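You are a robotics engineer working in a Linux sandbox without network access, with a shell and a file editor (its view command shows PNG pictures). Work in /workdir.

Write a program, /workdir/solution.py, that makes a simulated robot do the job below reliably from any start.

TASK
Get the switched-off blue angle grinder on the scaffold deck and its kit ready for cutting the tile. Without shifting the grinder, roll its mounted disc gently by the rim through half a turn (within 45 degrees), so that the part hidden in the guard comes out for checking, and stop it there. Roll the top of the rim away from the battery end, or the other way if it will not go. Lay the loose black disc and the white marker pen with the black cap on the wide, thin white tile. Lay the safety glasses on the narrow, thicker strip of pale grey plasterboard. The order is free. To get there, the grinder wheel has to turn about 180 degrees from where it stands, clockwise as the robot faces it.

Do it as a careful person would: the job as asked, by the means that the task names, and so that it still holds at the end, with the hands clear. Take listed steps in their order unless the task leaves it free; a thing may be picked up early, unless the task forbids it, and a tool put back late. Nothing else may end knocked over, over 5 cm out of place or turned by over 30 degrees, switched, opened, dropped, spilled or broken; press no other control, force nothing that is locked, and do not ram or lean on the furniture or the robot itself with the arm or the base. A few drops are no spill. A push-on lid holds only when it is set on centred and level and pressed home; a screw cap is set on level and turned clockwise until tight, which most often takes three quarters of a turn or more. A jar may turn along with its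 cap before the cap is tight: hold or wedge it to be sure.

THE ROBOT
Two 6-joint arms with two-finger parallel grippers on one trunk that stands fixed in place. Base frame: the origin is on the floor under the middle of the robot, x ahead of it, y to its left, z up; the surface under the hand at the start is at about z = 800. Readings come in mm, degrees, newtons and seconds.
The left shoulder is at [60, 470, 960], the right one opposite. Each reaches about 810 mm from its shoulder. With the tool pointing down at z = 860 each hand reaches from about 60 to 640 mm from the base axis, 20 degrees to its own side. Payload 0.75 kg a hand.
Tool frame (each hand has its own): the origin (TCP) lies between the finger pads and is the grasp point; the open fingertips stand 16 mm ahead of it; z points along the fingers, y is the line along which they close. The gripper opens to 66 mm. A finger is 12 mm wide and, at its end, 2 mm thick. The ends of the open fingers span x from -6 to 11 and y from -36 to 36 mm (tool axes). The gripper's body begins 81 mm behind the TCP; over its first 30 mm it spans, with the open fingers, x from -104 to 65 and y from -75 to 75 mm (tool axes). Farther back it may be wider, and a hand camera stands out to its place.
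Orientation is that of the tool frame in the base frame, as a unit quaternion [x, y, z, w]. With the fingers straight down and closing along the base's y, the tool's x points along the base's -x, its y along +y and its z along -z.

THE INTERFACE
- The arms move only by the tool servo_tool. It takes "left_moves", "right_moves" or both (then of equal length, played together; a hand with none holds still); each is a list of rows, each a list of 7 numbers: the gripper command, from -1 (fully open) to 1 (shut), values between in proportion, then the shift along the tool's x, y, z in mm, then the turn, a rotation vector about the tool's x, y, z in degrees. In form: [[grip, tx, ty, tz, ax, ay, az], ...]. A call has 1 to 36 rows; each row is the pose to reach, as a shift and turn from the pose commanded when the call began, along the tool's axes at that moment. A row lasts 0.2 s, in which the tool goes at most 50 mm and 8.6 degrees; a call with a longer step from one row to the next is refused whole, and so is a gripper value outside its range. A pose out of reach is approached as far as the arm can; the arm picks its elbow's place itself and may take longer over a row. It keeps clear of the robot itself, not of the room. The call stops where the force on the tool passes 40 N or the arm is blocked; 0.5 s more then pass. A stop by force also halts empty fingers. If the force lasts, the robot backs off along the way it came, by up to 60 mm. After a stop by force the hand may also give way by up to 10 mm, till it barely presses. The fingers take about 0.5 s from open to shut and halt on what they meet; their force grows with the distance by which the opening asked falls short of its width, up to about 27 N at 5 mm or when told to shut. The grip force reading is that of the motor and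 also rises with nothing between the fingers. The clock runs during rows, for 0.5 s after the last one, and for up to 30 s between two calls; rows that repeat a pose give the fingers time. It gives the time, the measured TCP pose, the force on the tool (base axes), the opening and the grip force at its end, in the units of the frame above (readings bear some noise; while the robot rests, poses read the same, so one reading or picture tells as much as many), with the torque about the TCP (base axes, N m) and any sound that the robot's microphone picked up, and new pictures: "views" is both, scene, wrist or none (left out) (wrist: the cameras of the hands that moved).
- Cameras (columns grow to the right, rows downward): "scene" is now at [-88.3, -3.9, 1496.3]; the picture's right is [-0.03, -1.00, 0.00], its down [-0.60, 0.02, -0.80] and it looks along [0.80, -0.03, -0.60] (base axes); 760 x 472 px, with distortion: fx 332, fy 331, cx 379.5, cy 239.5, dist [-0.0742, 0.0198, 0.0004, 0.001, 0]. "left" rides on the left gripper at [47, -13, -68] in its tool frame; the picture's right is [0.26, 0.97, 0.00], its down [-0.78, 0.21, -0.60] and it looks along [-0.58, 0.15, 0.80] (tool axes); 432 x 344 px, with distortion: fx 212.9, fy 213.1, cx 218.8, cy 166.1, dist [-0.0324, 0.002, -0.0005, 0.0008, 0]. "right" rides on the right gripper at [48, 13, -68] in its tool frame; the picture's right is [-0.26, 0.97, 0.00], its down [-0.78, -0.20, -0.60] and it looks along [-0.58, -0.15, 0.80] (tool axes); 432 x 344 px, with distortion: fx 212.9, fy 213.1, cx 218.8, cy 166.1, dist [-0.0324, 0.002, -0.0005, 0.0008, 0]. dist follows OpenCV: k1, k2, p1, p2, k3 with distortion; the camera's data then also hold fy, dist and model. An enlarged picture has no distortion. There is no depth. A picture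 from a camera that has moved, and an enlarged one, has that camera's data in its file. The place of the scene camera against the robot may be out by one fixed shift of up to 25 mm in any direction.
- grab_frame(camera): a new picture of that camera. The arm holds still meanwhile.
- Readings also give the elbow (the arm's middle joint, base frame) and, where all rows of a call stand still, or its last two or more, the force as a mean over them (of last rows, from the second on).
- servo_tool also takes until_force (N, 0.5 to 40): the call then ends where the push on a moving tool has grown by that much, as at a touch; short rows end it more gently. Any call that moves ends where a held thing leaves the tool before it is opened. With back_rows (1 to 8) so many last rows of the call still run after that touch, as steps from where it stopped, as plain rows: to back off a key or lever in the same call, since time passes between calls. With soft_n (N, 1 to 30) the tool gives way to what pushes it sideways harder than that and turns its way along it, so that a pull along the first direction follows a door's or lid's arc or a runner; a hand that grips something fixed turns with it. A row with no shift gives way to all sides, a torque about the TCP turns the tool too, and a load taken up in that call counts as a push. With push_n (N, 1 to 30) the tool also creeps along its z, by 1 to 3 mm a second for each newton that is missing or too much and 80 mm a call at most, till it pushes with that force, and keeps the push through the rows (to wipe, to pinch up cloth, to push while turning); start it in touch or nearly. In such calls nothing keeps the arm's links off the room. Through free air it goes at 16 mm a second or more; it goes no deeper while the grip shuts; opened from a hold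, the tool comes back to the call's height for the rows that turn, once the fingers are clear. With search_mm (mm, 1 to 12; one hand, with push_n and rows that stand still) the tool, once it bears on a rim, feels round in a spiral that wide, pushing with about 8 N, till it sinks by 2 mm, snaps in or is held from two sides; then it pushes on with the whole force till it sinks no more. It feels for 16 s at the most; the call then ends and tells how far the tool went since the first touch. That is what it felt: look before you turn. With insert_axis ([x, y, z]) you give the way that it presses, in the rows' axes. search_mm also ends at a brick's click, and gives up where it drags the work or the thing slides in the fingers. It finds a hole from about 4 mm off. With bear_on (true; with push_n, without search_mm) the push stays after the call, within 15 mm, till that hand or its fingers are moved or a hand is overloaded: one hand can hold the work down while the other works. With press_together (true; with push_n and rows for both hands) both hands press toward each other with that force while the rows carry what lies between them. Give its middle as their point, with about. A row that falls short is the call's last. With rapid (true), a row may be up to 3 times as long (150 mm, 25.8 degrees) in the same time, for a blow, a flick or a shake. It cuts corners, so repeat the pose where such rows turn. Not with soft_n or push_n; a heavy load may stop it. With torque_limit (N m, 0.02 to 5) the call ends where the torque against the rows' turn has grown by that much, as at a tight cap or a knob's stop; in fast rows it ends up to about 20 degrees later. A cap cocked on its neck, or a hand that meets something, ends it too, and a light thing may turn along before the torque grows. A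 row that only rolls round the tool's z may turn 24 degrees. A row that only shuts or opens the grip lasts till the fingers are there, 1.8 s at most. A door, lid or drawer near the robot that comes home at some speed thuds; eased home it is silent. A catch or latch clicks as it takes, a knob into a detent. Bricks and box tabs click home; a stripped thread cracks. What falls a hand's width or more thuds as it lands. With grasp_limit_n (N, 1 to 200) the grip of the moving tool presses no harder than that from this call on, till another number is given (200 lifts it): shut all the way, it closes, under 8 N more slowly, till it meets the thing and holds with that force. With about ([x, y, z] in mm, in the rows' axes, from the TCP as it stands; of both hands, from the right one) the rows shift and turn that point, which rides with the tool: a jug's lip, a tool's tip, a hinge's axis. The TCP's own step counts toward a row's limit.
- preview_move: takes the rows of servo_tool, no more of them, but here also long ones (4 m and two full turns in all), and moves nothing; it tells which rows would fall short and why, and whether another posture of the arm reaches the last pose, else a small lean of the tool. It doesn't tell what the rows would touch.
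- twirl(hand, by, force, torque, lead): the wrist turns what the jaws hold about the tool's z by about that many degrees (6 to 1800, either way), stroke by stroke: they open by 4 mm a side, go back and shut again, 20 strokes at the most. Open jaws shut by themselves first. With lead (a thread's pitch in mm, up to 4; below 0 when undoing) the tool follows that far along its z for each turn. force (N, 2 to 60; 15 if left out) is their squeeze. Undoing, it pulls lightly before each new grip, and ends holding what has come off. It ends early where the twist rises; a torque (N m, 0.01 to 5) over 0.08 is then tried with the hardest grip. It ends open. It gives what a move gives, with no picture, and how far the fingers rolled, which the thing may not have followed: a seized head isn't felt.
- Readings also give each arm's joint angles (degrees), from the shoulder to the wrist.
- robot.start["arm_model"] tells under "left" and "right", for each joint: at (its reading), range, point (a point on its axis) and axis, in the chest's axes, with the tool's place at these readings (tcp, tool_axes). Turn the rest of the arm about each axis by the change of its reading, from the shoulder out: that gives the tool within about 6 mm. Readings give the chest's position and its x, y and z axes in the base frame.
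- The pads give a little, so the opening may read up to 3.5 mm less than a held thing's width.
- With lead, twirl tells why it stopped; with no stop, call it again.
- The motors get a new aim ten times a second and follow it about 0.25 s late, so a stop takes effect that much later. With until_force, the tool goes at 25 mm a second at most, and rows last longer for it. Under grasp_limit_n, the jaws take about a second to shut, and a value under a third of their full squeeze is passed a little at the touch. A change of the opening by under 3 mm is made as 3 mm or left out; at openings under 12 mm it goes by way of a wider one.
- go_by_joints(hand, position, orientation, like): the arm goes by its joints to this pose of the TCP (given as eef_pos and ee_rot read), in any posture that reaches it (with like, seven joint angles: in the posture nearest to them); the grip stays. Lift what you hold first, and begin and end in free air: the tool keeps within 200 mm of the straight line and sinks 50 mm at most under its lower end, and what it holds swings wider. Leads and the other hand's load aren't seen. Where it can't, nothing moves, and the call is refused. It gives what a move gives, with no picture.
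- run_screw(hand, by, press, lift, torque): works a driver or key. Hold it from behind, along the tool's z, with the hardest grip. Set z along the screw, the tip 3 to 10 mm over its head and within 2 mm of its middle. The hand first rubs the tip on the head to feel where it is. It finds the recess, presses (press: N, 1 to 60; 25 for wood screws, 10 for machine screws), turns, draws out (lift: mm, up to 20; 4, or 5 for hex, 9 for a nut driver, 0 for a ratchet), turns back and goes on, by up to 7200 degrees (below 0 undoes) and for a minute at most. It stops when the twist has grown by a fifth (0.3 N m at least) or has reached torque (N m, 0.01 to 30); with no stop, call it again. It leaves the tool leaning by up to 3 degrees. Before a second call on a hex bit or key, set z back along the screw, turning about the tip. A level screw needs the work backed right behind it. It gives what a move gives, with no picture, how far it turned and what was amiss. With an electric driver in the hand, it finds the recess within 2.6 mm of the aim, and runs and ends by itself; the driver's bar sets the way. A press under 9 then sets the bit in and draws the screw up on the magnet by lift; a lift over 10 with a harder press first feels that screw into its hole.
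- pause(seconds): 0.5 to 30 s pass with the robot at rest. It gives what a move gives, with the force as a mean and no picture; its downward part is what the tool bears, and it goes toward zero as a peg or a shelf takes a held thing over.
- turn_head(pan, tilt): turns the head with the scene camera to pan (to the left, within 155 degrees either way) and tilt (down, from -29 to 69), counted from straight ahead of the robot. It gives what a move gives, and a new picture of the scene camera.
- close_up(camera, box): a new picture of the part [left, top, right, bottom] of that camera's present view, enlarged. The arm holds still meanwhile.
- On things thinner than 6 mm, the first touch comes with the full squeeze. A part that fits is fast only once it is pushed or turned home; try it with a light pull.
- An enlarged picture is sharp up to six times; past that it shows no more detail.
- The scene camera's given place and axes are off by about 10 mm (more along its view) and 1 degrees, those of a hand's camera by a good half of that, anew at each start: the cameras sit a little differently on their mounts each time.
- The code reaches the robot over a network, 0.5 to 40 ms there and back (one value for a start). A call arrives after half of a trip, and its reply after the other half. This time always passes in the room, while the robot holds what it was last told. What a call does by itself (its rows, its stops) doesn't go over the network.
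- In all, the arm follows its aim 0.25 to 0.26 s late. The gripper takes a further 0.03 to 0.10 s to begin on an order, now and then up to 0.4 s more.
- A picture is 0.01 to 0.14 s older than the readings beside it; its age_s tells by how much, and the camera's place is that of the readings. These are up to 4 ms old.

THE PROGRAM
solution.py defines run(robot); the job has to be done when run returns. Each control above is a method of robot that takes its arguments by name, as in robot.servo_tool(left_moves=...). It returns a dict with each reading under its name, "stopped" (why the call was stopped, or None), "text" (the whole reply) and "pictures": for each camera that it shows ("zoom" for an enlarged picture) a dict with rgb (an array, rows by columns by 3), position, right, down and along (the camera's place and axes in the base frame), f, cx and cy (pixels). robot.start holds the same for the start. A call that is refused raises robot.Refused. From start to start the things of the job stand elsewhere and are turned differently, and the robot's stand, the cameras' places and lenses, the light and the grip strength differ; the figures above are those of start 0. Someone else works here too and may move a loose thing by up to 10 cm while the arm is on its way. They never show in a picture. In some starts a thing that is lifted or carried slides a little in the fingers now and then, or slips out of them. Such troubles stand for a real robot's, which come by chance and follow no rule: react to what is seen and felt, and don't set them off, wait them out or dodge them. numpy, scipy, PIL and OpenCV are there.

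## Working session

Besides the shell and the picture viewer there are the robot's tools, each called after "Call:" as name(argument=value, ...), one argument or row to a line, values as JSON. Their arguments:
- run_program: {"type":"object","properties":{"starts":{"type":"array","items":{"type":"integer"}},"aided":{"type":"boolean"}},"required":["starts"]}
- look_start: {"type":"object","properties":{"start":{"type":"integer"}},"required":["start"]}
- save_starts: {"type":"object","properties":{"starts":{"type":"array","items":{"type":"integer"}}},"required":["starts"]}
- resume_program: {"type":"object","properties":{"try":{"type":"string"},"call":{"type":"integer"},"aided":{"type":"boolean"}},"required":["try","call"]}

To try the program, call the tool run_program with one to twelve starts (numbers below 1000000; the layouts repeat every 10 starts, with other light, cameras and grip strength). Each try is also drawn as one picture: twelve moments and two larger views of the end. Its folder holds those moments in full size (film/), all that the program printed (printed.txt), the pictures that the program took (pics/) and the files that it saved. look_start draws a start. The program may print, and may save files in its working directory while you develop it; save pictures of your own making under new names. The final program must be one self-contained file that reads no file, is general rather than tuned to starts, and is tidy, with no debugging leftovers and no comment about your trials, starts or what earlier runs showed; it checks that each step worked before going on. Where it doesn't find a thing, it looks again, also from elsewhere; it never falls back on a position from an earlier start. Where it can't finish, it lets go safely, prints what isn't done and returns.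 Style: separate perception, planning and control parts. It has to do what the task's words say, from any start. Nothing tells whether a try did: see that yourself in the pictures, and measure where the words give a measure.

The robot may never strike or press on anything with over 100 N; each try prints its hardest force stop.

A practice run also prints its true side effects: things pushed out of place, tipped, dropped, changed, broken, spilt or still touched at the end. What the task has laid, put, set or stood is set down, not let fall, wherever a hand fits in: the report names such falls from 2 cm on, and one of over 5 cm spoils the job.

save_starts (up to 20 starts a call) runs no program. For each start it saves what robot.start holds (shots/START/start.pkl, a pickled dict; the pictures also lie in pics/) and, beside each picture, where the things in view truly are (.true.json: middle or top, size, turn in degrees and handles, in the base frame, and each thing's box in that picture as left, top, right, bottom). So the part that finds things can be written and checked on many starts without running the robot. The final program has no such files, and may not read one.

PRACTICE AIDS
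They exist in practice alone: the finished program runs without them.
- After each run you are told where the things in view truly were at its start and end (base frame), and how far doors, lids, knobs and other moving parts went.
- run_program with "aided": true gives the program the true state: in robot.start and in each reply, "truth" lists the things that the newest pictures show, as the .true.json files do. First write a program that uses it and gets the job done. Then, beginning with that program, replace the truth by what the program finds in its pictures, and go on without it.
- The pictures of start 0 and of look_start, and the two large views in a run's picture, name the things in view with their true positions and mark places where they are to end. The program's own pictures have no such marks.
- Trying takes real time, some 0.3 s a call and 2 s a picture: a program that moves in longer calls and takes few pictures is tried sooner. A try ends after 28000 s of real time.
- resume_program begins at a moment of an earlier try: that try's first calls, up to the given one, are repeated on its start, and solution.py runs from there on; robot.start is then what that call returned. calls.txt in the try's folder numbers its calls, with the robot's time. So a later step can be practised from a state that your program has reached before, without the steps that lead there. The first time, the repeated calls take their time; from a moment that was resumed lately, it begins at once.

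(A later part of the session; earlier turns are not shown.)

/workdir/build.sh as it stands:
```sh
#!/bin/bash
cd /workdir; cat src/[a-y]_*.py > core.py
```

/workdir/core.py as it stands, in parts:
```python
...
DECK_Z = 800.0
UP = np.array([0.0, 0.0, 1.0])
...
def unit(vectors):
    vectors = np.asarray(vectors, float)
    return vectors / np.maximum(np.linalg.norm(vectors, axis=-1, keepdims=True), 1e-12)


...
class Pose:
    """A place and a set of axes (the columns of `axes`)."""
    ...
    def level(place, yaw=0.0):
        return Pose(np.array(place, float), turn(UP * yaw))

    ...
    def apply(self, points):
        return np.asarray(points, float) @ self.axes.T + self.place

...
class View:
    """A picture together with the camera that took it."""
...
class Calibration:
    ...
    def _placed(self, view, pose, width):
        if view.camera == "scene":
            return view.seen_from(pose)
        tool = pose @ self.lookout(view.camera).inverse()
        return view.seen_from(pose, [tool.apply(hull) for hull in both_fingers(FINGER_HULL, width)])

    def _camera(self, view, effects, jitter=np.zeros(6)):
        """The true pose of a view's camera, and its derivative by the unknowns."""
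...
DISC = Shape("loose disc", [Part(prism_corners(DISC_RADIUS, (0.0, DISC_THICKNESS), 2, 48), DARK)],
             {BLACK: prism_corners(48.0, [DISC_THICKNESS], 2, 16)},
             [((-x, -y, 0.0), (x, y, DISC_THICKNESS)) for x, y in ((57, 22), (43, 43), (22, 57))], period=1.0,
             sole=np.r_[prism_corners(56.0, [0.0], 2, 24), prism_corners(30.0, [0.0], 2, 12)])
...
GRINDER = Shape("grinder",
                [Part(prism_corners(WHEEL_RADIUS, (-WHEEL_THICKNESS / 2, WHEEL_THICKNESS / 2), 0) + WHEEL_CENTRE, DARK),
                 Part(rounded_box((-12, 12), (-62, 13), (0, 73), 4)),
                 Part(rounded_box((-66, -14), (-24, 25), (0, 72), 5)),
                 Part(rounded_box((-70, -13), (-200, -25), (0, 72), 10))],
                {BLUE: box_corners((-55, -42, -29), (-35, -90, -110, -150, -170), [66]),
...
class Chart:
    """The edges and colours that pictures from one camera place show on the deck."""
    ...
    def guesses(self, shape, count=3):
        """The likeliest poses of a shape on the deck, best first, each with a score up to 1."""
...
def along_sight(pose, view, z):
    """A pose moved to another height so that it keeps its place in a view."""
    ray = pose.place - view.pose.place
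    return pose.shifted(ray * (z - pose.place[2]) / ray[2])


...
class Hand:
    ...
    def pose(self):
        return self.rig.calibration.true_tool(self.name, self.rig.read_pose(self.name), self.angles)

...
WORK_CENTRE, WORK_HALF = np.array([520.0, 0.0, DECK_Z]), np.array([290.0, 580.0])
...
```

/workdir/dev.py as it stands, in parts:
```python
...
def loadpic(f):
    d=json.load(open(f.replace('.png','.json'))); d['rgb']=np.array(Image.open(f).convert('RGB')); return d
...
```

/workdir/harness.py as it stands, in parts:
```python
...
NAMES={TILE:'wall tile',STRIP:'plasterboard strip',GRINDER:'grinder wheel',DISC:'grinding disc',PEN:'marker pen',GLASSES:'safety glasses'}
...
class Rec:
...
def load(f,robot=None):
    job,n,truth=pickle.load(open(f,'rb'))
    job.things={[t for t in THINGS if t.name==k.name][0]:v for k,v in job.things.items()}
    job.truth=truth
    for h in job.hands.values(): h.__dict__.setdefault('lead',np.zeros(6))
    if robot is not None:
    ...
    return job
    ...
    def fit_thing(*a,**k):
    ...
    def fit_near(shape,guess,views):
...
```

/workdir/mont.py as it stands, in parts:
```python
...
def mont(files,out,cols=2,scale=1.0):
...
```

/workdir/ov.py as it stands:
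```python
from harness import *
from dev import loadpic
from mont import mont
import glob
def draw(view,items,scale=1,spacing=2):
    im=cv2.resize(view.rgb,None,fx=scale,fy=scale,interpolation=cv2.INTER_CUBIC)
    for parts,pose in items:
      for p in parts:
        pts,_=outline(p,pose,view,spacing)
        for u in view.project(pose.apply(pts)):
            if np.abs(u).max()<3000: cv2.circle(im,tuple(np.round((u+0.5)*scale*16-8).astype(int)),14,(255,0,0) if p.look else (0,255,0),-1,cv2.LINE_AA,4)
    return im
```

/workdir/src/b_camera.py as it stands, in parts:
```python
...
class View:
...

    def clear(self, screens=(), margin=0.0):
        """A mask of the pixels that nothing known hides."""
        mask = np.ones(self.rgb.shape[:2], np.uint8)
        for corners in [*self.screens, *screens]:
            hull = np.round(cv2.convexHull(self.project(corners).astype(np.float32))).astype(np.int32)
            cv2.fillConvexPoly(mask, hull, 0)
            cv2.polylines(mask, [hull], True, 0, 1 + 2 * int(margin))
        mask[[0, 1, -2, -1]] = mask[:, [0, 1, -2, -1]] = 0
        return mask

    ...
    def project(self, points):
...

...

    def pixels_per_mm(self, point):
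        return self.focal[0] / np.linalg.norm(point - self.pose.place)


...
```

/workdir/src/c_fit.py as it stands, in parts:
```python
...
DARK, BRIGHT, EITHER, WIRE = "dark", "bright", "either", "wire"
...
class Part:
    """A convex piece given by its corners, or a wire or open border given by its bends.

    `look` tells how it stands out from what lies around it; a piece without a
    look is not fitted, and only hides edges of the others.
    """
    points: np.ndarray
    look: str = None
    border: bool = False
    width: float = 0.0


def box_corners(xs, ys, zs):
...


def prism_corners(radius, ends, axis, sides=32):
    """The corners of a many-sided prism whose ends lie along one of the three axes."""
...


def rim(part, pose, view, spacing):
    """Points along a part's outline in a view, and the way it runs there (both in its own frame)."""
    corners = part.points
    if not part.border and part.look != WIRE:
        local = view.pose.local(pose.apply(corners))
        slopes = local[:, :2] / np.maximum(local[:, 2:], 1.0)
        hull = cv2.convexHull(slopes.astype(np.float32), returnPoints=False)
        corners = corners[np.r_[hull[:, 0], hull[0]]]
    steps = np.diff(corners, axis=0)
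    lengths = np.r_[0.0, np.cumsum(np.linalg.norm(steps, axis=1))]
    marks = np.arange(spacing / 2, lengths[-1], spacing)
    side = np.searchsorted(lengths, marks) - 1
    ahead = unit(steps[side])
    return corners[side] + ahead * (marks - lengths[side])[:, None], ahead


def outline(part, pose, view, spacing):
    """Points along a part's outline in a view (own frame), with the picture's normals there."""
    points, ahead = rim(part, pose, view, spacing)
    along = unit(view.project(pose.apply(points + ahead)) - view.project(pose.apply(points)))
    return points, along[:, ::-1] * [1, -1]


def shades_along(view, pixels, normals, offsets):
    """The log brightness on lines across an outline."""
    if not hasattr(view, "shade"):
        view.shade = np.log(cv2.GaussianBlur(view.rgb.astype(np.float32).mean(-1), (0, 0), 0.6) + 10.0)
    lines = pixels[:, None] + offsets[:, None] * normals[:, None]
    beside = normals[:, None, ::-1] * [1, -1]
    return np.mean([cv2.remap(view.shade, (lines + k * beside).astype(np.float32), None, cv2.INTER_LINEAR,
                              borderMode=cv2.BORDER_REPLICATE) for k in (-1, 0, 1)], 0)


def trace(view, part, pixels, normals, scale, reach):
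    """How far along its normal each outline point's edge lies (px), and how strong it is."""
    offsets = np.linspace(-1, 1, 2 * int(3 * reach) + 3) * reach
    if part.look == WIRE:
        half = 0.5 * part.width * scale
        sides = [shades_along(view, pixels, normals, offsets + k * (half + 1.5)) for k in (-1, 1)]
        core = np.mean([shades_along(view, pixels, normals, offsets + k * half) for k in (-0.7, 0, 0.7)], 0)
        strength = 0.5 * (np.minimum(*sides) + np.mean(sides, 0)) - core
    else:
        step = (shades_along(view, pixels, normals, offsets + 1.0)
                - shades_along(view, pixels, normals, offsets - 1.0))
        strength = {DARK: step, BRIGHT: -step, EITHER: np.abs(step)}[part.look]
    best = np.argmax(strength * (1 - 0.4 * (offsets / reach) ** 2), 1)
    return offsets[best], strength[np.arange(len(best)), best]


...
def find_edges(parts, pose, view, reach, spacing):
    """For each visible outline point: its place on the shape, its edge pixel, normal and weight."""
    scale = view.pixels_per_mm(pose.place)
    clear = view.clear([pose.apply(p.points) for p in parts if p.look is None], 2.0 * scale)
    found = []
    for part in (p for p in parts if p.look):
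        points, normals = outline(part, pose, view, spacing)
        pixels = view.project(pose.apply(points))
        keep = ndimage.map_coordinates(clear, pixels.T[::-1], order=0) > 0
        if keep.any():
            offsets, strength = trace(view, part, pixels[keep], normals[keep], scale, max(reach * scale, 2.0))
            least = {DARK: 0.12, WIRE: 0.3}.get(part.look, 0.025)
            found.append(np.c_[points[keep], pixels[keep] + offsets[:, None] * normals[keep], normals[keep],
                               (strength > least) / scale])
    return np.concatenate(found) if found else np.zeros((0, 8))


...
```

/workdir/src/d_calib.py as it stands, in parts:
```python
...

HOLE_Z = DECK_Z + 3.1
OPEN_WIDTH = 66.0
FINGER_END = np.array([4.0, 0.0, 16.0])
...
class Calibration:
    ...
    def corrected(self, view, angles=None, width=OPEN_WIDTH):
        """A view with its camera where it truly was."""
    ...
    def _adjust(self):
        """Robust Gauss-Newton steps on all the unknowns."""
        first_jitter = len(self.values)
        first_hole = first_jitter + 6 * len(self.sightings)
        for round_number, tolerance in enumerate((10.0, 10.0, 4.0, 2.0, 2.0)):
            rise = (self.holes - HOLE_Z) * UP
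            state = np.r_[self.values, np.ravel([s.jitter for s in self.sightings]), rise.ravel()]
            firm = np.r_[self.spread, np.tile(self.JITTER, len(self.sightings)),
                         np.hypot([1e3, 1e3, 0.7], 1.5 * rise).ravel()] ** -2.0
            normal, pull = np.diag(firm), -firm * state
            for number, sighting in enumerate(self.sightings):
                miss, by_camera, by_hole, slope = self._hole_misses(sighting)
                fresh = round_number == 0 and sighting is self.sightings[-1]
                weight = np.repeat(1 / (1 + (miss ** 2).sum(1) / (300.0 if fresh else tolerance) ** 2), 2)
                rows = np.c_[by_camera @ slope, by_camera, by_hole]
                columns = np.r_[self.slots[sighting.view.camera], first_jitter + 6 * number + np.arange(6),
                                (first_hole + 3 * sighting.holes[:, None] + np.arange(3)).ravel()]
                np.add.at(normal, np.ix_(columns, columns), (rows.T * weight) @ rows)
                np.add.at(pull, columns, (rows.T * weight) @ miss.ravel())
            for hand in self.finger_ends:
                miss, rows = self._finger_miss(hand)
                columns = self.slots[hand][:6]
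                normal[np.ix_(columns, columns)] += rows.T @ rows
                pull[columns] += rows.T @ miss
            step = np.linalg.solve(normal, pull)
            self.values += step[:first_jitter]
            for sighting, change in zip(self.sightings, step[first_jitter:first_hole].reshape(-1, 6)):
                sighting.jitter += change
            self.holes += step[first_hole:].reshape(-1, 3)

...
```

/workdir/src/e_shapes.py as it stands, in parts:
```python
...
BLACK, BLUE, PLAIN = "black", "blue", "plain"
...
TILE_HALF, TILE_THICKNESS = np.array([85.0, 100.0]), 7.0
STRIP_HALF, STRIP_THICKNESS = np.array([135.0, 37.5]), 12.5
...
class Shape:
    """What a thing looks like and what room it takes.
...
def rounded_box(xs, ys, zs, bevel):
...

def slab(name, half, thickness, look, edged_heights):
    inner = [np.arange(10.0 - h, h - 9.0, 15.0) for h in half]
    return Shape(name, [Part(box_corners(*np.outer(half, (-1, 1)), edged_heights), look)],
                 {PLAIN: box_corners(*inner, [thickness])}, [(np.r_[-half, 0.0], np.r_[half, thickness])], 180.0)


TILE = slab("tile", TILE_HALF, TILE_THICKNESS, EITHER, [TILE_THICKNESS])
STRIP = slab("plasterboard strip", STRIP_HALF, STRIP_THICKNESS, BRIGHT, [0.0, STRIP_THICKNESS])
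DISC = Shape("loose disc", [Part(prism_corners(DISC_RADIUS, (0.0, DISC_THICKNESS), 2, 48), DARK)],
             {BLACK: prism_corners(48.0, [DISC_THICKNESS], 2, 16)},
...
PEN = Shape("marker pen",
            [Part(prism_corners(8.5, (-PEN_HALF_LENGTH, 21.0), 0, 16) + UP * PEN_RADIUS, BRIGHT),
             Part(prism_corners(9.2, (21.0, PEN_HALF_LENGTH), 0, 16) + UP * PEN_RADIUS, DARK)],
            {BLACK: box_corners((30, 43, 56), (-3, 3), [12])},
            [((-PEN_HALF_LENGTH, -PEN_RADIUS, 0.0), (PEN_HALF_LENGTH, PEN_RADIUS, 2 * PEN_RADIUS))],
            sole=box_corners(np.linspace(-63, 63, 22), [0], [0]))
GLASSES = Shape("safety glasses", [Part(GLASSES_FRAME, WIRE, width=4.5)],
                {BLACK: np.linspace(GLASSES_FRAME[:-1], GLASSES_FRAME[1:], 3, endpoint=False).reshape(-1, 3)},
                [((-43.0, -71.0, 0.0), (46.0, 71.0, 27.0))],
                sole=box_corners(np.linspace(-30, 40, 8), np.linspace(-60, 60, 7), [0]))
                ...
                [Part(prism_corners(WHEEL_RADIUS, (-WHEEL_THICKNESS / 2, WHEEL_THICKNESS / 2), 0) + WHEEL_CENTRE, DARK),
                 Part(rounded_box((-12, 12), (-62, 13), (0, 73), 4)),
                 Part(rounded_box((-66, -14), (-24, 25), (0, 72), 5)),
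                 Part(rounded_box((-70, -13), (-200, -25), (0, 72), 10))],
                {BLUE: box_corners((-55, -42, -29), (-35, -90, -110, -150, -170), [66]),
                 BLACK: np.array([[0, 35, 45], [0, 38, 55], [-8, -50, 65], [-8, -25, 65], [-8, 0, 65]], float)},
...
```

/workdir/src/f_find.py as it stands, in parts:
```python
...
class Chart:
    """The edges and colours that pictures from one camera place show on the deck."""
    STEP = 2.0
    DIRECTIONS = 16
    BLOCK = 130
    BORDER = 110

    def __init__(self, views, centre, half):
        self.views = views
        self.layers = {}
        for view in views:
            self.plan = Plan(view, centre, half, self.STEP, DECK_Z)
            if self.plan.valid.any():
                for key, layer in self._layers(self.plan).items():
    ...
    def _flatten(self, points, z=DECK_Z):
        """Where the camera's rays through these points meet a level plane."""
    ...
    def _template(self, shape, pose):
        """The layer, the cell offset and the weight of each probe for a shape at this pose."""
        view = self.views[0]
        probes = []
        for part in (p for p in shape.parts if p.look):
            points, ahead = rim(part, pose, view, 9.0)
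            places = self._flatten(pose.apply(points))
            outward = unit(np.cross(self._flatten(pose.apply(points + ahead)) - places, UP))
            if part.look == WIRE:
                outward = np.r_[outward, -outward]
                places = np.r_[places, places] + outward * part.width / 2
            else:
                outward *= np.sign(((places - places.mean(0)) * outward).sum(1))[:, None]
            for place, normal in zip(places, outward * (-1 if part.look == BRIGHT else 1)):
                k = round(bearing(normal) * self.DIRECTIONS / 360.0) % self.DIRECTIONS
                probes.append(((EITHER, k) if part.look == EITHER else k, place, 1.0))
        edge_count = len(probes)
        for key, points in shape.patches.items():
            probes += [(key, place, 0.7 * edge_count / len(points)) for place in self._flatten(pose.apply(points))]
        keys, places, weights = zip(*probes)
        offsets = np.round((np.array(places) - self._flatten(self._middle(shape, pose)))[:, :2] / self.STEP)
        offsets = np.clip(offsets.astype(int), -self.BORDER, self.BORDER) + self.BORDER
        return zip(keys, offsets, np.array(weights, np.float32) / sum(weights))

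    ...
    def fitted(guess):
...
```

View /workdir/tmp/m.png

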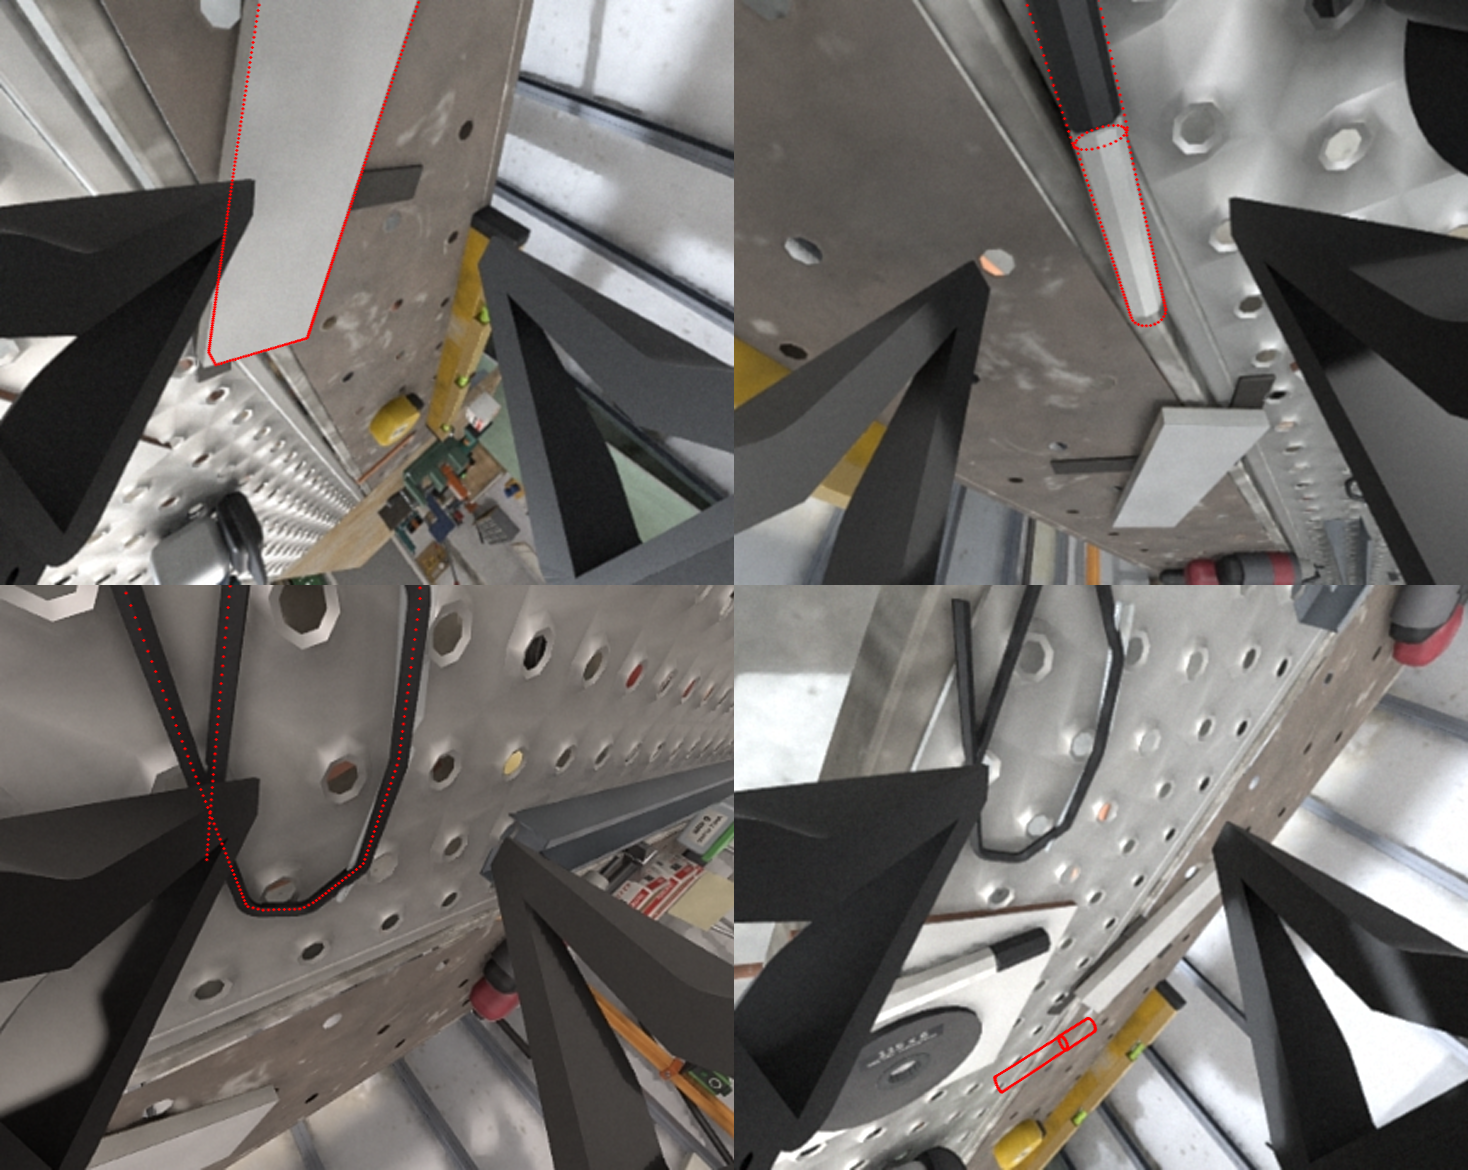

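```bash
cd /workdir && python3 - <<'EOF'
def sub(f,a,b,cnt=1):
    s=open(f).read(); assert a in s,(f,a); open(f,'w').write(s.replace(a,b,cnt))
sub('src/b_camera.py','''    def pixels_per_mm(self, point):
        return self.focal[0] / np.linalg.norm(point - self.pose.place)''','''    def pixels_per_mm(self, points):
        return self.focal[0] / np.linalg.norm(points - self.pose.place, axis=-1)''')
sub('src/c_fit.py','''def outline(part, pose, view, spacing):
    """Points along a part's outline in a view (own frame), with the picture's normals there."""
    points, ahead = rim(part, pose, view, spacing)
    along = unit(view.project(pose.apply(points + ahead)) - view.project(pose.apply(points)))
    return points, along[:, ::-1] * [1, -1]
''','''def outline(part, pose, view, spacing):
    """Points along a part's outline in a view (own frame), with the picture's normals and scale across it."""
    points, ahead = rim(part, pose, view, spacing)
    places, ahead = pose.apply(points), ahead @ pose.axes.T
    pixels = view.project(places)
    normals = unit(view.project(places + ahead) - pixels)[:, ::-1] * [1, -1]
    across = unit(np.cross(places - view.pose.place, ahead))
    scales = np.abs(((view.project(places + across) - pixels) * normals).sum(1))
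    return points, normals, np.clip(scales, 0.1, 8.0)
''')
sub('src/c_fit.py','''    lines = pixels[:, None] + offsets[:, None] * normals[:, None]''','''    lines = pixels[:, None] + offsets[..., None] * normals[:, None]''')
sub('src/c_fit.py','''def trace(view, part, pixels, normals, scale, reach):
    """How far along its normal each outline point's edge lies (px), and how strong it is."""
    offsets = np.linspace(-1, 1, 2 * int(3 * reach) + 3) * reach
    if part.look == WIRE:
        half = 0.5 * part.width * scale
''','''def trace(view, part, pixels, normals, scales, reach):
    """How far along its normal each outline point's edge lies (px), and how strong it is."""
    reaches = np.maximum(reach * scales, 2.0)
    shares = np.linspace(-1, 1, 2 * int(3 * reaches.mean()) + 3)
    offsets = np.outer(reaches, shares)
    if part.look == WIRE:
        half = 0.5 * part.width * scales[:, None]
''')
sub('src/c_fit.py','''    best = np.argmax(strength * (1 - 0.4 * (offsets / reach) ** 2), 1)
    return offsets[best], strength[np.arange(len(best)), best]''','''    best = np.argmax(strength * (1 - 0.4 * shares ** 2), 1)
    return shares[best] * reaches, strength[np.arange(len(best)), best]''')
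sub('src/c_fit.py','''    scale = view.pixels_per_mm(pose.place)
    clear = view.clear([pose.apply(p.points) for p in parts if p.look is None], 2.0 * scale)
''','''    clear = view.clear([pose.apply(p.points) for p in parts if p.look is None], 2.0 * view.pixels_per_mm(pose.place))
''')
sub('src/c_fit.py','points, normals = outline(','points, normals, scales = outline(')
sub('src/c_fit.py','normals[keep], scale, max(reach * scale, 2.0))','normals[keep], scales[keep], reach)')
sub('src/c_fit.py','(strength > least) / scale])','(strength > least) / scales[keep]])')
sub('src/b_camera.py','''    def pixels_per_mm(self, points):
        return self.focal[0] / np.linalg.norm(points - self.pose.place, axis=-1)''','''    def pixels_per_mm(self, point):
        return self.focal[0] / np.linalg.norm(point - self.pose.place)''')
sub('ov.py','pts,_=outline','pts,*_=outline')
sub('src/e_shapes.py','''def slab(name, half, thickness, look, edged_heights):
    inner = [np.arange(10.0 - h, h - 9.0, 15.0) for h in half]
    return Shape(name, [Part(box_corners(*np.outer(half, (-1, 1)), edged_heights), look)],
                 {PLAIN: box_corners(*inner, [thickness])}, [(np.r_[-half, 0.0], np.r_[half, thickness])], 180.0)


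TILE = slab("tile", TILE_HALF, TILE_THICKNESS, EITHER, [TILE_THICKNESS])
STRIP = slab("plasterboard strip", STRIP_HALF, STRIP_THICKNESS, BRIGHT, [0.0, STRIP_THICKNESS])
''','''def slab(name, half, thickness, bright_sides):
    sides = np.outer(half, (-1, 1))
    parts = [Part(box_corners(*sides, [thickness]), EITHER)]
    if bright_sides:
        parts.append(Part(box_corners(*sides, [0.0, thickness]), BRIGHT))
    inner = [np.arange(10.0 - h, h - 9.0, 15.0) for h in half]
    return Shape(name, parts, {PLAIN: box_corners(*inner, [thickness])},
                 [(np.r_[-half, 0.0], np.r_[half, thickness])], 180.0)


TILE = slab("tile", TILE_HALF, TILE_THICKNESS, bright_sides=False)
STRIP = slab("plasterboard strip", STRIP_HALF, STRIP_THICKNESS, bright_sides=True)
''')
EOF
./build.sh; cat > t21.py <<'EOF'
from ov import *
from t20w import *
def show(n,sh,g,v,true):
    f=fit_near(sh,g,[v]); f0=fit_thing(sh,g,[v]); print(n,f.pose.place,round(f.pose.yaw,1),'%.2f n%d'%(f.support,f.count),'| z fixed',f0.pose.place,'%.2f'%f0.support,'true',true)
j=load('runs/015_start28/s3.pkl'); V=wviews(j)
V2=wviews(load('runs/015_start21/s2.pkl')); V3=wviews(load('runs/015_start21/s3.pkl'))
show('strip28',STRIP,Pose.level([679.3,174.9,800],58),V[-3],(673,178))
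show('strip21',STRIP,Pose.level([621.4,137.4,800],60),V3[-4],(623,128))
for k in (-3,-2,-1): show('gl21',GLASSES,Pose.level([389,263.5,800],92),V3[k],(398,261))
for k in (-2,-1): show('pen21',PEN,Pose.level([544.3,-168.3,800],-101),V2[k],(544,-171))
EOF
cat > t20w.py <<'EOF'
def wviews(j):
    c=j.rig.calibration
    return [c._placed(s.view,c._camera(s.view,s.effects,s.jitter)[0],66.) for s in c.sightings if s.view.camera!='scene']
EOF
python3 t21.py
```

```text
strip28 [669.83 171.44 804.11] 58.6 0.99 n180 | z fixed [670.35 165.05 800.  ] 0.85 true (673, 178)
strip21 [614.88 136.06 805.09] 59.5 0.99 n187 | z fixed [615.05 128.83 800.  ] 0.71 true (623, 128)
gl21 [388.64 263.39 799.5 ] 92.5 0.86 n72 | z fixed [388.23 263.04 800.  ] 0.86 true (398, 261)
gl21 [388.44 263.57 800.05] 92.6 0.91 n64 | z fixed [388.47 263.6  800.  ] 0.91 true (398, 261)
gl21 [387.54 263.2  800.9 ] 92.9 0.88 n57 | z fixed [388.52 263.83 800.  ] 0.86 true (398, 261)
pen21 [ 540.16 -169.88  802.69] -99.8 0.91 n79 | z fixed [ 540.44 -168.67  800.  ] 0.90 true (544, -171)
pen21 [ 541.32 -170.17  805.88] -99.9 0.91 n79 | z fixed [ 542.73 -163.76  800.  ] 0.85 true (544, -171)
```

```bash
cd /workdir && python3 - <<'EOF'
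def sub(f,a,b,cnt=1):
    s=open(f).read(); assert a in s,(f,a); open(f,'w').write(s.replace(a,b,cnt))
sub('src/d_calib.py','''        for round_number, tolerance in enumerate((10.0, 10.0, 4.0, 2.0, 2.0)):
            rise = (self.holes - HOLE_Z) * UP
''','''        spacing = cKDTree(self.holes).query(self.holes, 2)[0][:, 1:]
        heights = np.where(spacing < RAISED_HOLE_SPACING, HOLE_Z, DECK_Z)
        for round_number, tolerance in enumerate((10.0, 10.0, 4.0, 2.0, 2.0)):
            rise = (self.holes - heights) * UP
''')
sub('src/d_calib.py','''HOLE_Z = DECK_Z + 3.1
''','''# The steel plank's close-set holes have raised rims; those of the other plank are flat.
HOLE_Z, RAISED_HOLE_SPACING = DECK_Z + 3.1, 72.0
''')
EOF
./build.sh; cat > t22.py <<'EOF'
from harness import *
from dev import loadpic
import glob
# survey errors with both priors, heights fixed at their true values
def errs(j,run,k):
    c=j.rig.calibration
    zs=sorted(glob.glob(run+'/pics/*_zoom.json'))[3:6]
    views=[c.corrected(View(loadpic(z[:-5]),'scene')) for z in zs]
    out=[]
    for sh in (TILE,GRINDER,STRIP,DISC,PEN):
        g=j.things[sh]; z=804 if sh is STRIP else 800
        f=fit_thing(sh,along_sight(g,views[0],z),views); f=fit_thing(sh,f.pose,views)
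        out.append('%s %s %.2f'%(sh.name[:5],(f.pose.place-j.truth[NAMES[sh]]['centre'])[:2].round(1),f.support))
    return ' '.join(out)
for run in ('runs/014_start0','runs/015_start21','runs/015_start28'):
    for sp in (1e9,72.):
        core.RAISED_HOLE_SPACING=sp
        j=load(run+'/s0.pkl'); j.rig.calibration._adjust(); print(run[5:],sp<100,errs(j,run,0),j.rig.calibration.values[:6].round(1))
EOF
grep -n "def loadpic" -A6 dev.py; python3 t22.py
```

```text
34:def loadpic(f):
35-    d=json.load(open(f.replace('.png','.json'))); d['rgb']=np.array(Image.open(f).convert('RGB')); return d
36-from scipy import ndimage as ndi
37-def ring_response(img,r,n=24):
38-    g=cv2.GaussianBlur(np.log(img.astype(np.float32).mean(-1)+10),(0,0),0.9)
39-    gx=cv2.Sobel(g,cv2.CV_32F,1,0,ksize=3)/8; gy=cv2.Sobel(g,cv2.CV_32F,0,1,ksize=3)/8
40-    m2=gx*gx+gy*gy; w=1/(m2+0.012**2)Traceback (most recent call last):
  File "/workdir/t22.py", line 18, in <module>
    j=load(run+'/s0.pkl'); j.rig.calibration._adjust(); print(run[5:],sp<100,errs(j,run,0),j.rig.calibration.values[:6].round(1))
                                                                             ~~~~^^^^^^^^^
  File "/workdir/t22.py", line 8, in errs
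    views=[c.corrected(View(loadpic(z[:-5]),'scene')) for z in zs]
                            ~~~~~~~^^^^^^^^
  File "/workdir/dev.py", line 35, in loadpic
    d=json.load(open(f.replace('.png','.json'))); d['rgb']=np.array(Image.open(f).convert('RGB')); return d
                ~~~~^^^^^^^^^^^^^^^^^^^^^^^^^^^
FileNotFoundError: [Errno 2] No such file or directory: 'runs/014_start0/pics/059_zoom'
```

```bash
cd /workdir && sed -i "s/loadpic(z\[:-5\])/loadpic(z[:-5]+'.png')/" t22.py && python3 t22.py
```

```text
014_start0 False tile [1.4 1.6] 0.66 grind [ 4.  -0.7] 1.00 plast [9.8 2.2] 0.80 loose [ 7.6 -3.1] 0.81 marke [10.1 -1.3] 0.81 [ -0.2   0.4   1.  -12.3   4.6  25. ]
014_start0 True tile [0.6 1.3] 0.95 grind [ 2.4 -0.2] 1.00 plast [6.8 2.6] 0.96 loose [ 5.2 -2.2] 0.98 marke [ 7. -1.] 0.84 [ -0.4   0.4   1.  -12.5   2.8  26. ]
015_start21 False tile [-4.5  2.6] 0.99 grind [0.  4.7] 0.82 plast [-5.   6.5] 0.84 loose [4.2 6.4] 0.94 marke [2.6 5.8] 0.82 [ 1.3 -0.5 -0.9 13.6 13.2 -3.9]
015_start21 True tile [-4.5  2.6] 1.00 grind [0.2 4.6] 0.82 plast [-4.8  6.6] 0.84 loose [4.4 6.4] 0.94 marke [2.8 5.8] 0.83 [ 1.3 -0.5 -0.9 13.6 13.3 -4.1]
015_start28 False tile [-1.8 -3. ] 0.77 grind [-2.5 -4.3] 1.00 plast [ 5.3 -4.1] 0.91 loose [-1.2 -6.8] 0.99 marke [ 0.9 -5.5] 0.82 [ 0.5  1.   0.9 -2.3 12.7  1.4]
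015_start28 True tile [-2.1 -3. ] 0.81 grind [-3.1 -4.2] 1.00 plast [ 4.4 -4.2] 0.91 loose [-2.  -6.6] 0.98 marke [ 0.2 -5.5] 0.82 [ 0.4  1.   0.9 -2.5 12.4  1.7]
```

```bash
cd /workdir && cat > t23.py <<'EOF'
from ov import *
from t20w import *
run='runs/015_start28'
j=load(run+'/s5.pkl'); c=j.rig.calibration
zs=sorted(glob.glob(run+'/pics/*_zoom.png'))[-3:]
v=c.corrected(View(loadpic(zs[0]),'scene')); g=Pose.level([481.5,-151,800],-23.3)
im=draw(v,[(GRINDER.parts,g)],3.0)
for key,col in ((BLUE,(255,255,0)),(BLACK,(255,0,255))):
    for u in v.project(g.apply(GRINDER.patches[key])): cv2.circle(im,tuple(np.round((u+.5)*3).astype(int)),4,col,-1)
u=(v.project(g.apply([-40,-130,40]))*3).astype(int)
ims=[im[u[1]-330:u[1]+300,u[0]-520:u[0]+560]]
ims.append(draw(wviews(j)[-1],[(GRINDER.parts,g)],1.8))
mont(ims,'tmp/m.png',2)
print(j.truth['angle grinder'],j.truth['battery pack'],j.truth['grinder wheel'],j.truth['marker pen'])
EOF
python3 t23.py
```

```text
{'name': 'angle grinder', 'centre': [396.0, -267.0, 836.0], 'size': [344.0, 106.0, 72.0], 'yaw': 67.0, 'tilt': 0, 'foot_top_z': [799.0, 872.0]} {'name': 'battery pack', 'centre': [336.0, -373.0, 845.0], 'size': [70.0, 100.0, 50.0], 'yaw': 67.0, 'tilt': 0, 'foot_top_z': [820.0, 870.0]} {'name': 'grinder wheel', 'centre': [485.0, -148.0, 851.0], 'moves': 'turns', 'axis': [0.92, -0.4, 0.0], 'pivot': [485.0, -148.0, 851.0], 'now': 190.6, 'shut_open': [0.0, 360.0]} {'name': 'marker pen', 'centre': [398.0, 157.0, 816.0], 'size': [130.0, 19.0, 19.0], 'yaw': 20.0, 'tilt': 22, 'foot_top_z': [803.0, 828.0]}
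```

View /workdir/tmp/m.png

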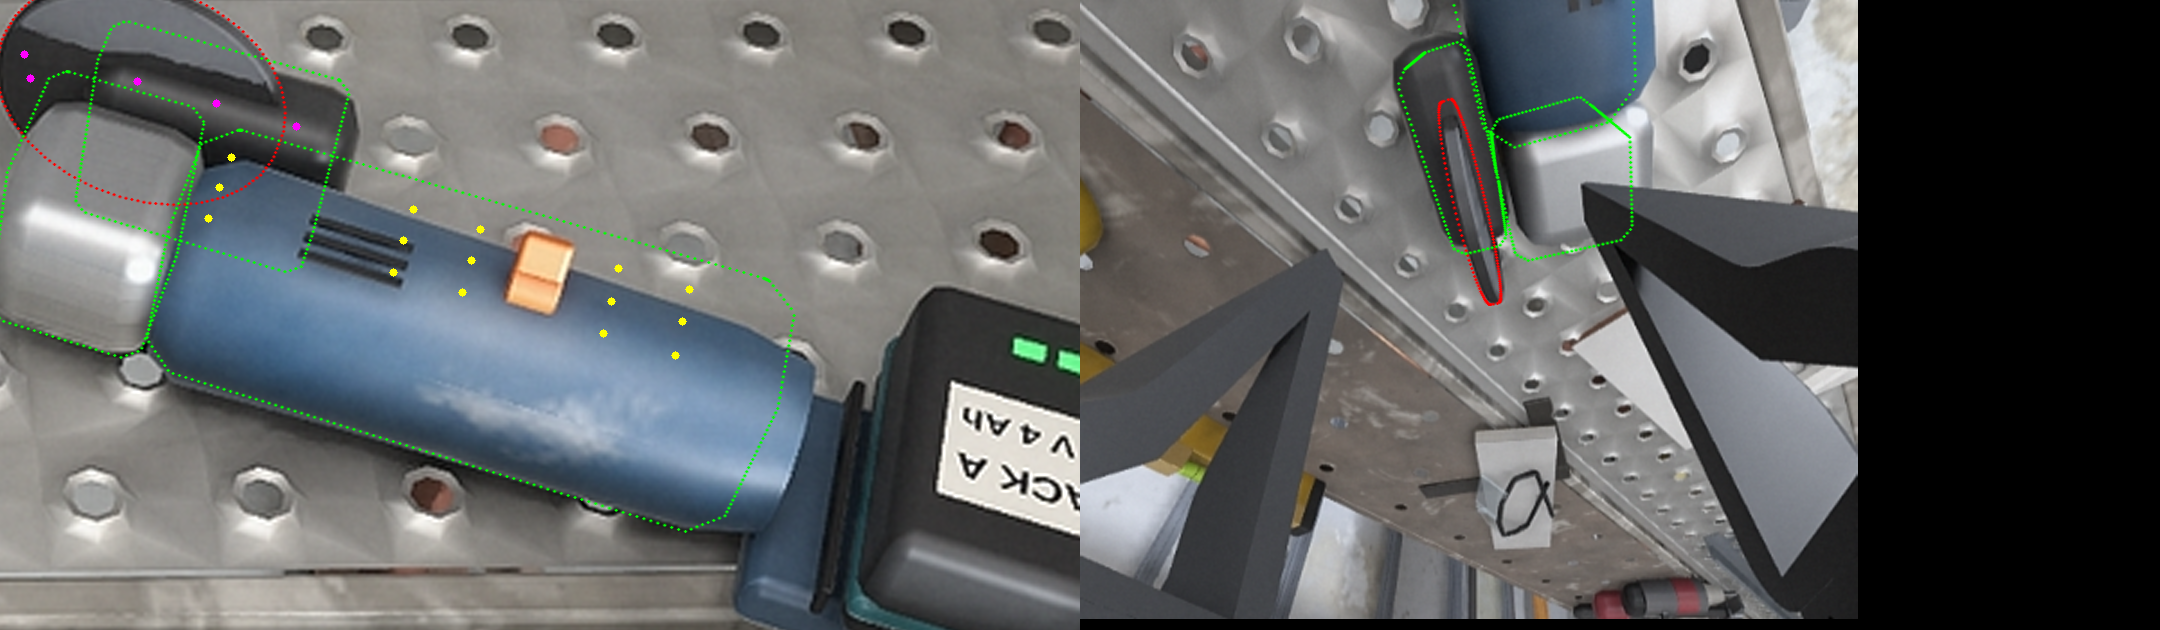

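```bash
cd /workdir && python3 - <<'EOF'
def sub(f,a,b,cnt=1):
    s=open(f).read(); assert a in s,(f,a); open(f,'w').write(s.replace(a,b,cnt))
sub('src/e_shapes.py','box_corners((-55, -42, -29), (-35, -90, -110, -150, -170), [66])','box_corners((-62, -45, -28), (-40, -95, -150, -175, -195), (30, 48))')
EOF
./build.sh; cat > t24.py <<'EOF'
from harness import *
from dev import loadpic
import glob
for run in ('runs/014_start0','runs/015_start21','runs/015_start28'):
    zs=sorted(glob.glob(run+'/pics/*_zoom.png'))[3:]
    for k in (0,1,len(zs)//3-1):
        j=load(run+'/s%d.pkl'%k); c=j.rig.calibration
        ch=Chart([c.corrected(View(loadpic(z),'scene')) for z in zs[3*k:3*k+3]],WORK_CENTRE,WORK_HALF)
        for sh in (GRINDER,STRIP):
            print(run[5:],k,sh.name[:5],' | '.join('%.2f+%.2f %s %d>%.0f'%(s,(f:=fit_thing(sh,g,ch.views)).support,f.pose.place[:2].round(),g.yaw,f.pose.yaw) for s,g in ch.guesses(sh)),j.truth[NAMES[sh]]['centre'][:2])
EOF
python3 t24.py
```

```text
014_start0 0 grind 0.78+0.48 [ 308. -414.] 164>161 | 0.78+1.00 [ 489. -199.] -23>-23 | 0.69+0.62 [ 350. -427.] -176>-175 [485.0, -198.0]
014_start0 0 plast 0.91+0.57 [688. 131.] 59>59 | 0.64+0.43 [456. -65.] 176>177 | 0.62+0.44 [362.  37.] 88>87 [673.0, 128.0]
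014_start0 1 grind 0.79+0.59 [ 296. -406.] 164>170 | 0.75+0.71 [ 493. -200.] -15>-16 | 0.73+0.36 [ 289. -396.] 160>163 [485.0, -198.0]
014_start0 1 plast 0.91+0.57 [688. 131.] 59>59 | 0.64+0.42 [456. -65.] 176>177 | 0.62+0.43 [363.  37.] 88>87 [673.0, 128.0]
014_start0 5 grind 0.79+0.62 [ 298. -406.] 164>171 | 0.78+1.00 [ 485. -196.] -23>-23 | 0.68+0.66 [ 350. -423.] -176>-175 [485.0, -198.0]
014_start0 5 plast 0.69+0.79 [678. 132.] 59>59 | 0.54+0.49 [ 644. -169.] 92>90 | 0.54+0.81 [253. -58.] 92>90 [673.0, 128.0]
015_start21 0 grind 0.75+0.69 [ 439. -195.] -19>-15 | 0.74+0.54 [ 249. -399.] 160>171 | 0.73+0.82 [ 435. -193.] -19>-23 [435.0, -198.0]
015_start21 0 plast 0.94+0.96 [624. 137.] 59>60 | 0.63+0.41 [377.  95.] 24>23 | 0.59+0.44 [440.  16.] 112>113 [623.0, 128.0]
015_start21 1 grind 0.75+0.64 [ 439. -194.] -19>-13 | 0.75+0.57 [ 265. -411.] 164>156 | 0.73+0.82 [ 434. -193.] -15>-23 [435.0, -198.0]
015_start21 1 plast 0.93+0.93 [622. 137.] 59>60 | 0.59+0.54 [584. 368.] 92>91 | 0.57+0.37 [320.  -6.] 116>116 [623.0, 128.0]
015_start21 7 grind 0.80+1.00 [ 434. -194.] -19>-23 | 0.76+0.50 [ 249. -399.] 160>168 | 0.72+1.00 [ 434. -194.] -15>-23 [436.0, -198.0]
015_start21 7 plast 0.73+0.79 [621. 135.] 59>60 | 0.59+0.55 [584. 368.] 92>91 | 0.57+0.52 [584. 336.] 92>91 [623.0, 128.0]
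015_start28 0 grind 0.79+1.00 [ 483. -152.] -23>-24 | 0.77+0.46 [ 293. -363.] 160>168 | 0.71+0.00 [ 272. -293.] 144>144 [485.0, -148.0]
015_start28 0 plast 0.88+0.84 [683. 174.] 59>58 | 0.63+0.40 [359.  52.] 92>91 | 0.61+0.40 [452. 158.] 8>5 [673.0, 178.0]
015_start28 1 grind 0.78+1.00 [ 481. -151.] -23>-24 | 0.77+0.61 [ 294. -356.] 164>163 | 0.71+0.57 [ 343. -377.] -176>-175 [485.0, -148.0]
015_start28 1 plast 0.88+0.93 [680. 175.] 59>58 | 0.63+0.50 [451. 158.] 8>5 | 0.57+0.57 [351. 149.] 4>5 [673.0, 178.0]
015_start28 5 grind 0.78+1.00 [ 481. -151.] -23>-24 | 0.78+0.54 [ 295. -357.] 164>164 | 0.71+0.00 [ 272. -297.] 144>144 [485.0, -148.0]
015_start28 5 plast 0.69+0.81 [677. 176.] 59>59 | 0.55+0.79 [249. -47.] 88>90 | 0.55+0.46 [ 641. -127.] 92>91 [673.0, 178.0]
```

```bash
cd /workdir && python3 - <<'EOF'
def sub(f,a,b,cnt=1):
    s=open(f).read(); assert a in s,(f,a); open(f,'w').write(s.replace(a,b,cnt))
sub('src/c_fit.py','''    `look` tells how it stands out from what lies around it; a piece without a
    look is not fitted, and only hides edges of the others.
    """
    points: np.ndarray
    look: str = None
''','''    `look` tells how it stands out from what lies around it; a piece without a
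    look is not fitted. A piece that `hides` covers the edges of the others.
    """
    points: np.ndarray
    look: str = None
    hides: bool = False
''')
s=open('src/c_fit.py').read()
a=s.index("def rim("); b=s.index("def shades_along")
s=s[:a]+'''def rim(part, parts, pose, view, spacing):
    """Points along a part's outline in a view, and the way it runs there (both in its own frame)."""
    def flat(points):
        local = view.pose.local(pose.apply(points))
        return (local[:, :2] / np.maximum(local[:, 2:], 1.0)).astype(np.float32)

    def contour(points):
        hull = cv2.convexHull(flat(points), returnPoints=False)[:, 0]
        return points[np.r_[hull, hull[0]]]

    corners = part.points if part.border or part.look == WIRE else contour(part.points)
    steps = np.diff(corners, axis=0)
    lengths = np.r_[0.0, np.cumsum(np.linalg.norm(steps, axis=1))]
    marks = np.arange(spacing / 2, lengths[-1], spacing)
    side = np.searchsorted(lengths, marks) - 1
    ahead = unit(steps[side])
    points = corners[side] + ahead * (marks - lengths[side])[:, None]
    margin = 2.0 / np.linalg.norm(pose.place - view.pose.place)
    for cover in (flat(contour(other.points)) for other in parts if other.hides and other is not part):
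        outward = unit(np.diff(cover, axis=0))[:, ::-1] * [1, -1]
        shown = ((flat(points)[:, None] - cover[:-1]) * outward).sum(-1).max(1) > margin
        points, ahead = points[shown], ahead[shown]
    return points, ahead


def outline(part, parts, pose, view, spacing):
    """Points along a part's outline in a view (own frame), with the picture's normals and scale across it."""
    points, ahead = rim(part, parts, pose, view, spacing)
    places, ahead = pose.apply(points), ahead @ pose.axes.T
    pixels = view.project(places)
    normals = unit(view.project(places + ahead) - pixels)[:, ::-1] * [1, -1]
    across = unit(np.cross(places - view.pose.place, ahead))
    scales = np.abs(((view.project(places + across) - pixels) * normals).sum(1))
    return points, normals, np.clip(scales, 0.1, 8.0)


'''+s[b:]
s=s.replace("view.clear([pose.apply(p.points) for p in parts if p.look is None], 2.0 * view.pixels_per_mm(pose.place))","view.clear(2.0 * view.pixels_per_mm(pose.place))")
s=s.replace("outline(part, pose, view, spacing)\n        pixels","outline(part, parts, pose, view, spacing)\n        pixels")
open('src/c_fit.py','w').write(s)
sub('src/b_camera.py','def clear(self, screens=(), margin=0.0):','def clear(self, margin):')
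sub('src/b_camera.py','for corners in [*self.screens, *screens]:','for corners in self.screens:')
sub('src/f_find.py','''            points, ahead = rim(part, pose, view, 9.0)
            places = self._flatten(pose.apply(points))
''','''            points, ahead = rim(part, shape.parts, pose, view, 9.0)
            places = self._flatten(pose.apply(points))
''')
sub('src/f_find.py','''                outward *= np.sign(((places - places.mean(0)) * outward).sum(1))[:, None]''','''                middle = self._flatten(pose.apply(part.points.mean(0)))
                outward *= np.sign(((places - middle) * outward).sum(1))[:, None]''')
sub('src/f_find.py','BORDER = 110','BORDER = 180')
sub('ov.py','outline(p,pose,view,spacing)','outline(p,parts,pose,view,spacing)')
s=open('src/e_shapes.py').read()
a=s.index("                 Part(rounded_box((-12, 12)"); b=s.index("                {BLUE:")
s=s[:a]+'''                 Part(rounded_box((-12, 12), (-62, 13), (0, 73), 4), hides=True),
                 Part(rounded_box((-68, -14), (-24, 25), (0, 72), 5), hides=True),
                 Part(prism_corners(30.0, (-180.0, -20.0), 1) + [-45.0, 0.0, 38.0], DARK, hides=True),
                 Part(rounded_box((-82, -12), (-232, -175), (5, 70), 8), hides=True),
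                 Part(rounded_box((-97, 3), (-301, -231), (2, 70), 6), DARK, hides=True)],
'''+s[b:]
open('src/e_shapes.py','w').write(s)
EOF
./build.sh; cat > t23.py <<'EOF'
from ov import *
from t20w import *
ims=[]
for run,k in (('runs/015_start28',5),('runs/015_start21',7)):
    j=load(run+'/s%d.pkl'%k); c=j.rig.calibration
    zs=sorted(glob.glob(run+'/pics/*_zoom.png'))[-3:]
    v=c.corrected(View(loadpic(zs[0]),'scene')); g=j.things[GRINDER]; g=Pose.level(g.place,-23.3)
    im=draw(v,[(GRINDER.parts,g)],2.0)
    u=(v.project(g.apply([-40,-140,40]))*2).astype(int)
    ims.append(im[max(0,u[1]-290):u[1]+260,max(0,u[0]-430):u[0]+480])
    ims.append(draw(wviews(j)[12],[(GRINDER.parts,g)],1.6))
mont(ims,'tmp/m.png',2)
EOF
python3 t23.py
```

```text
(no output)
```

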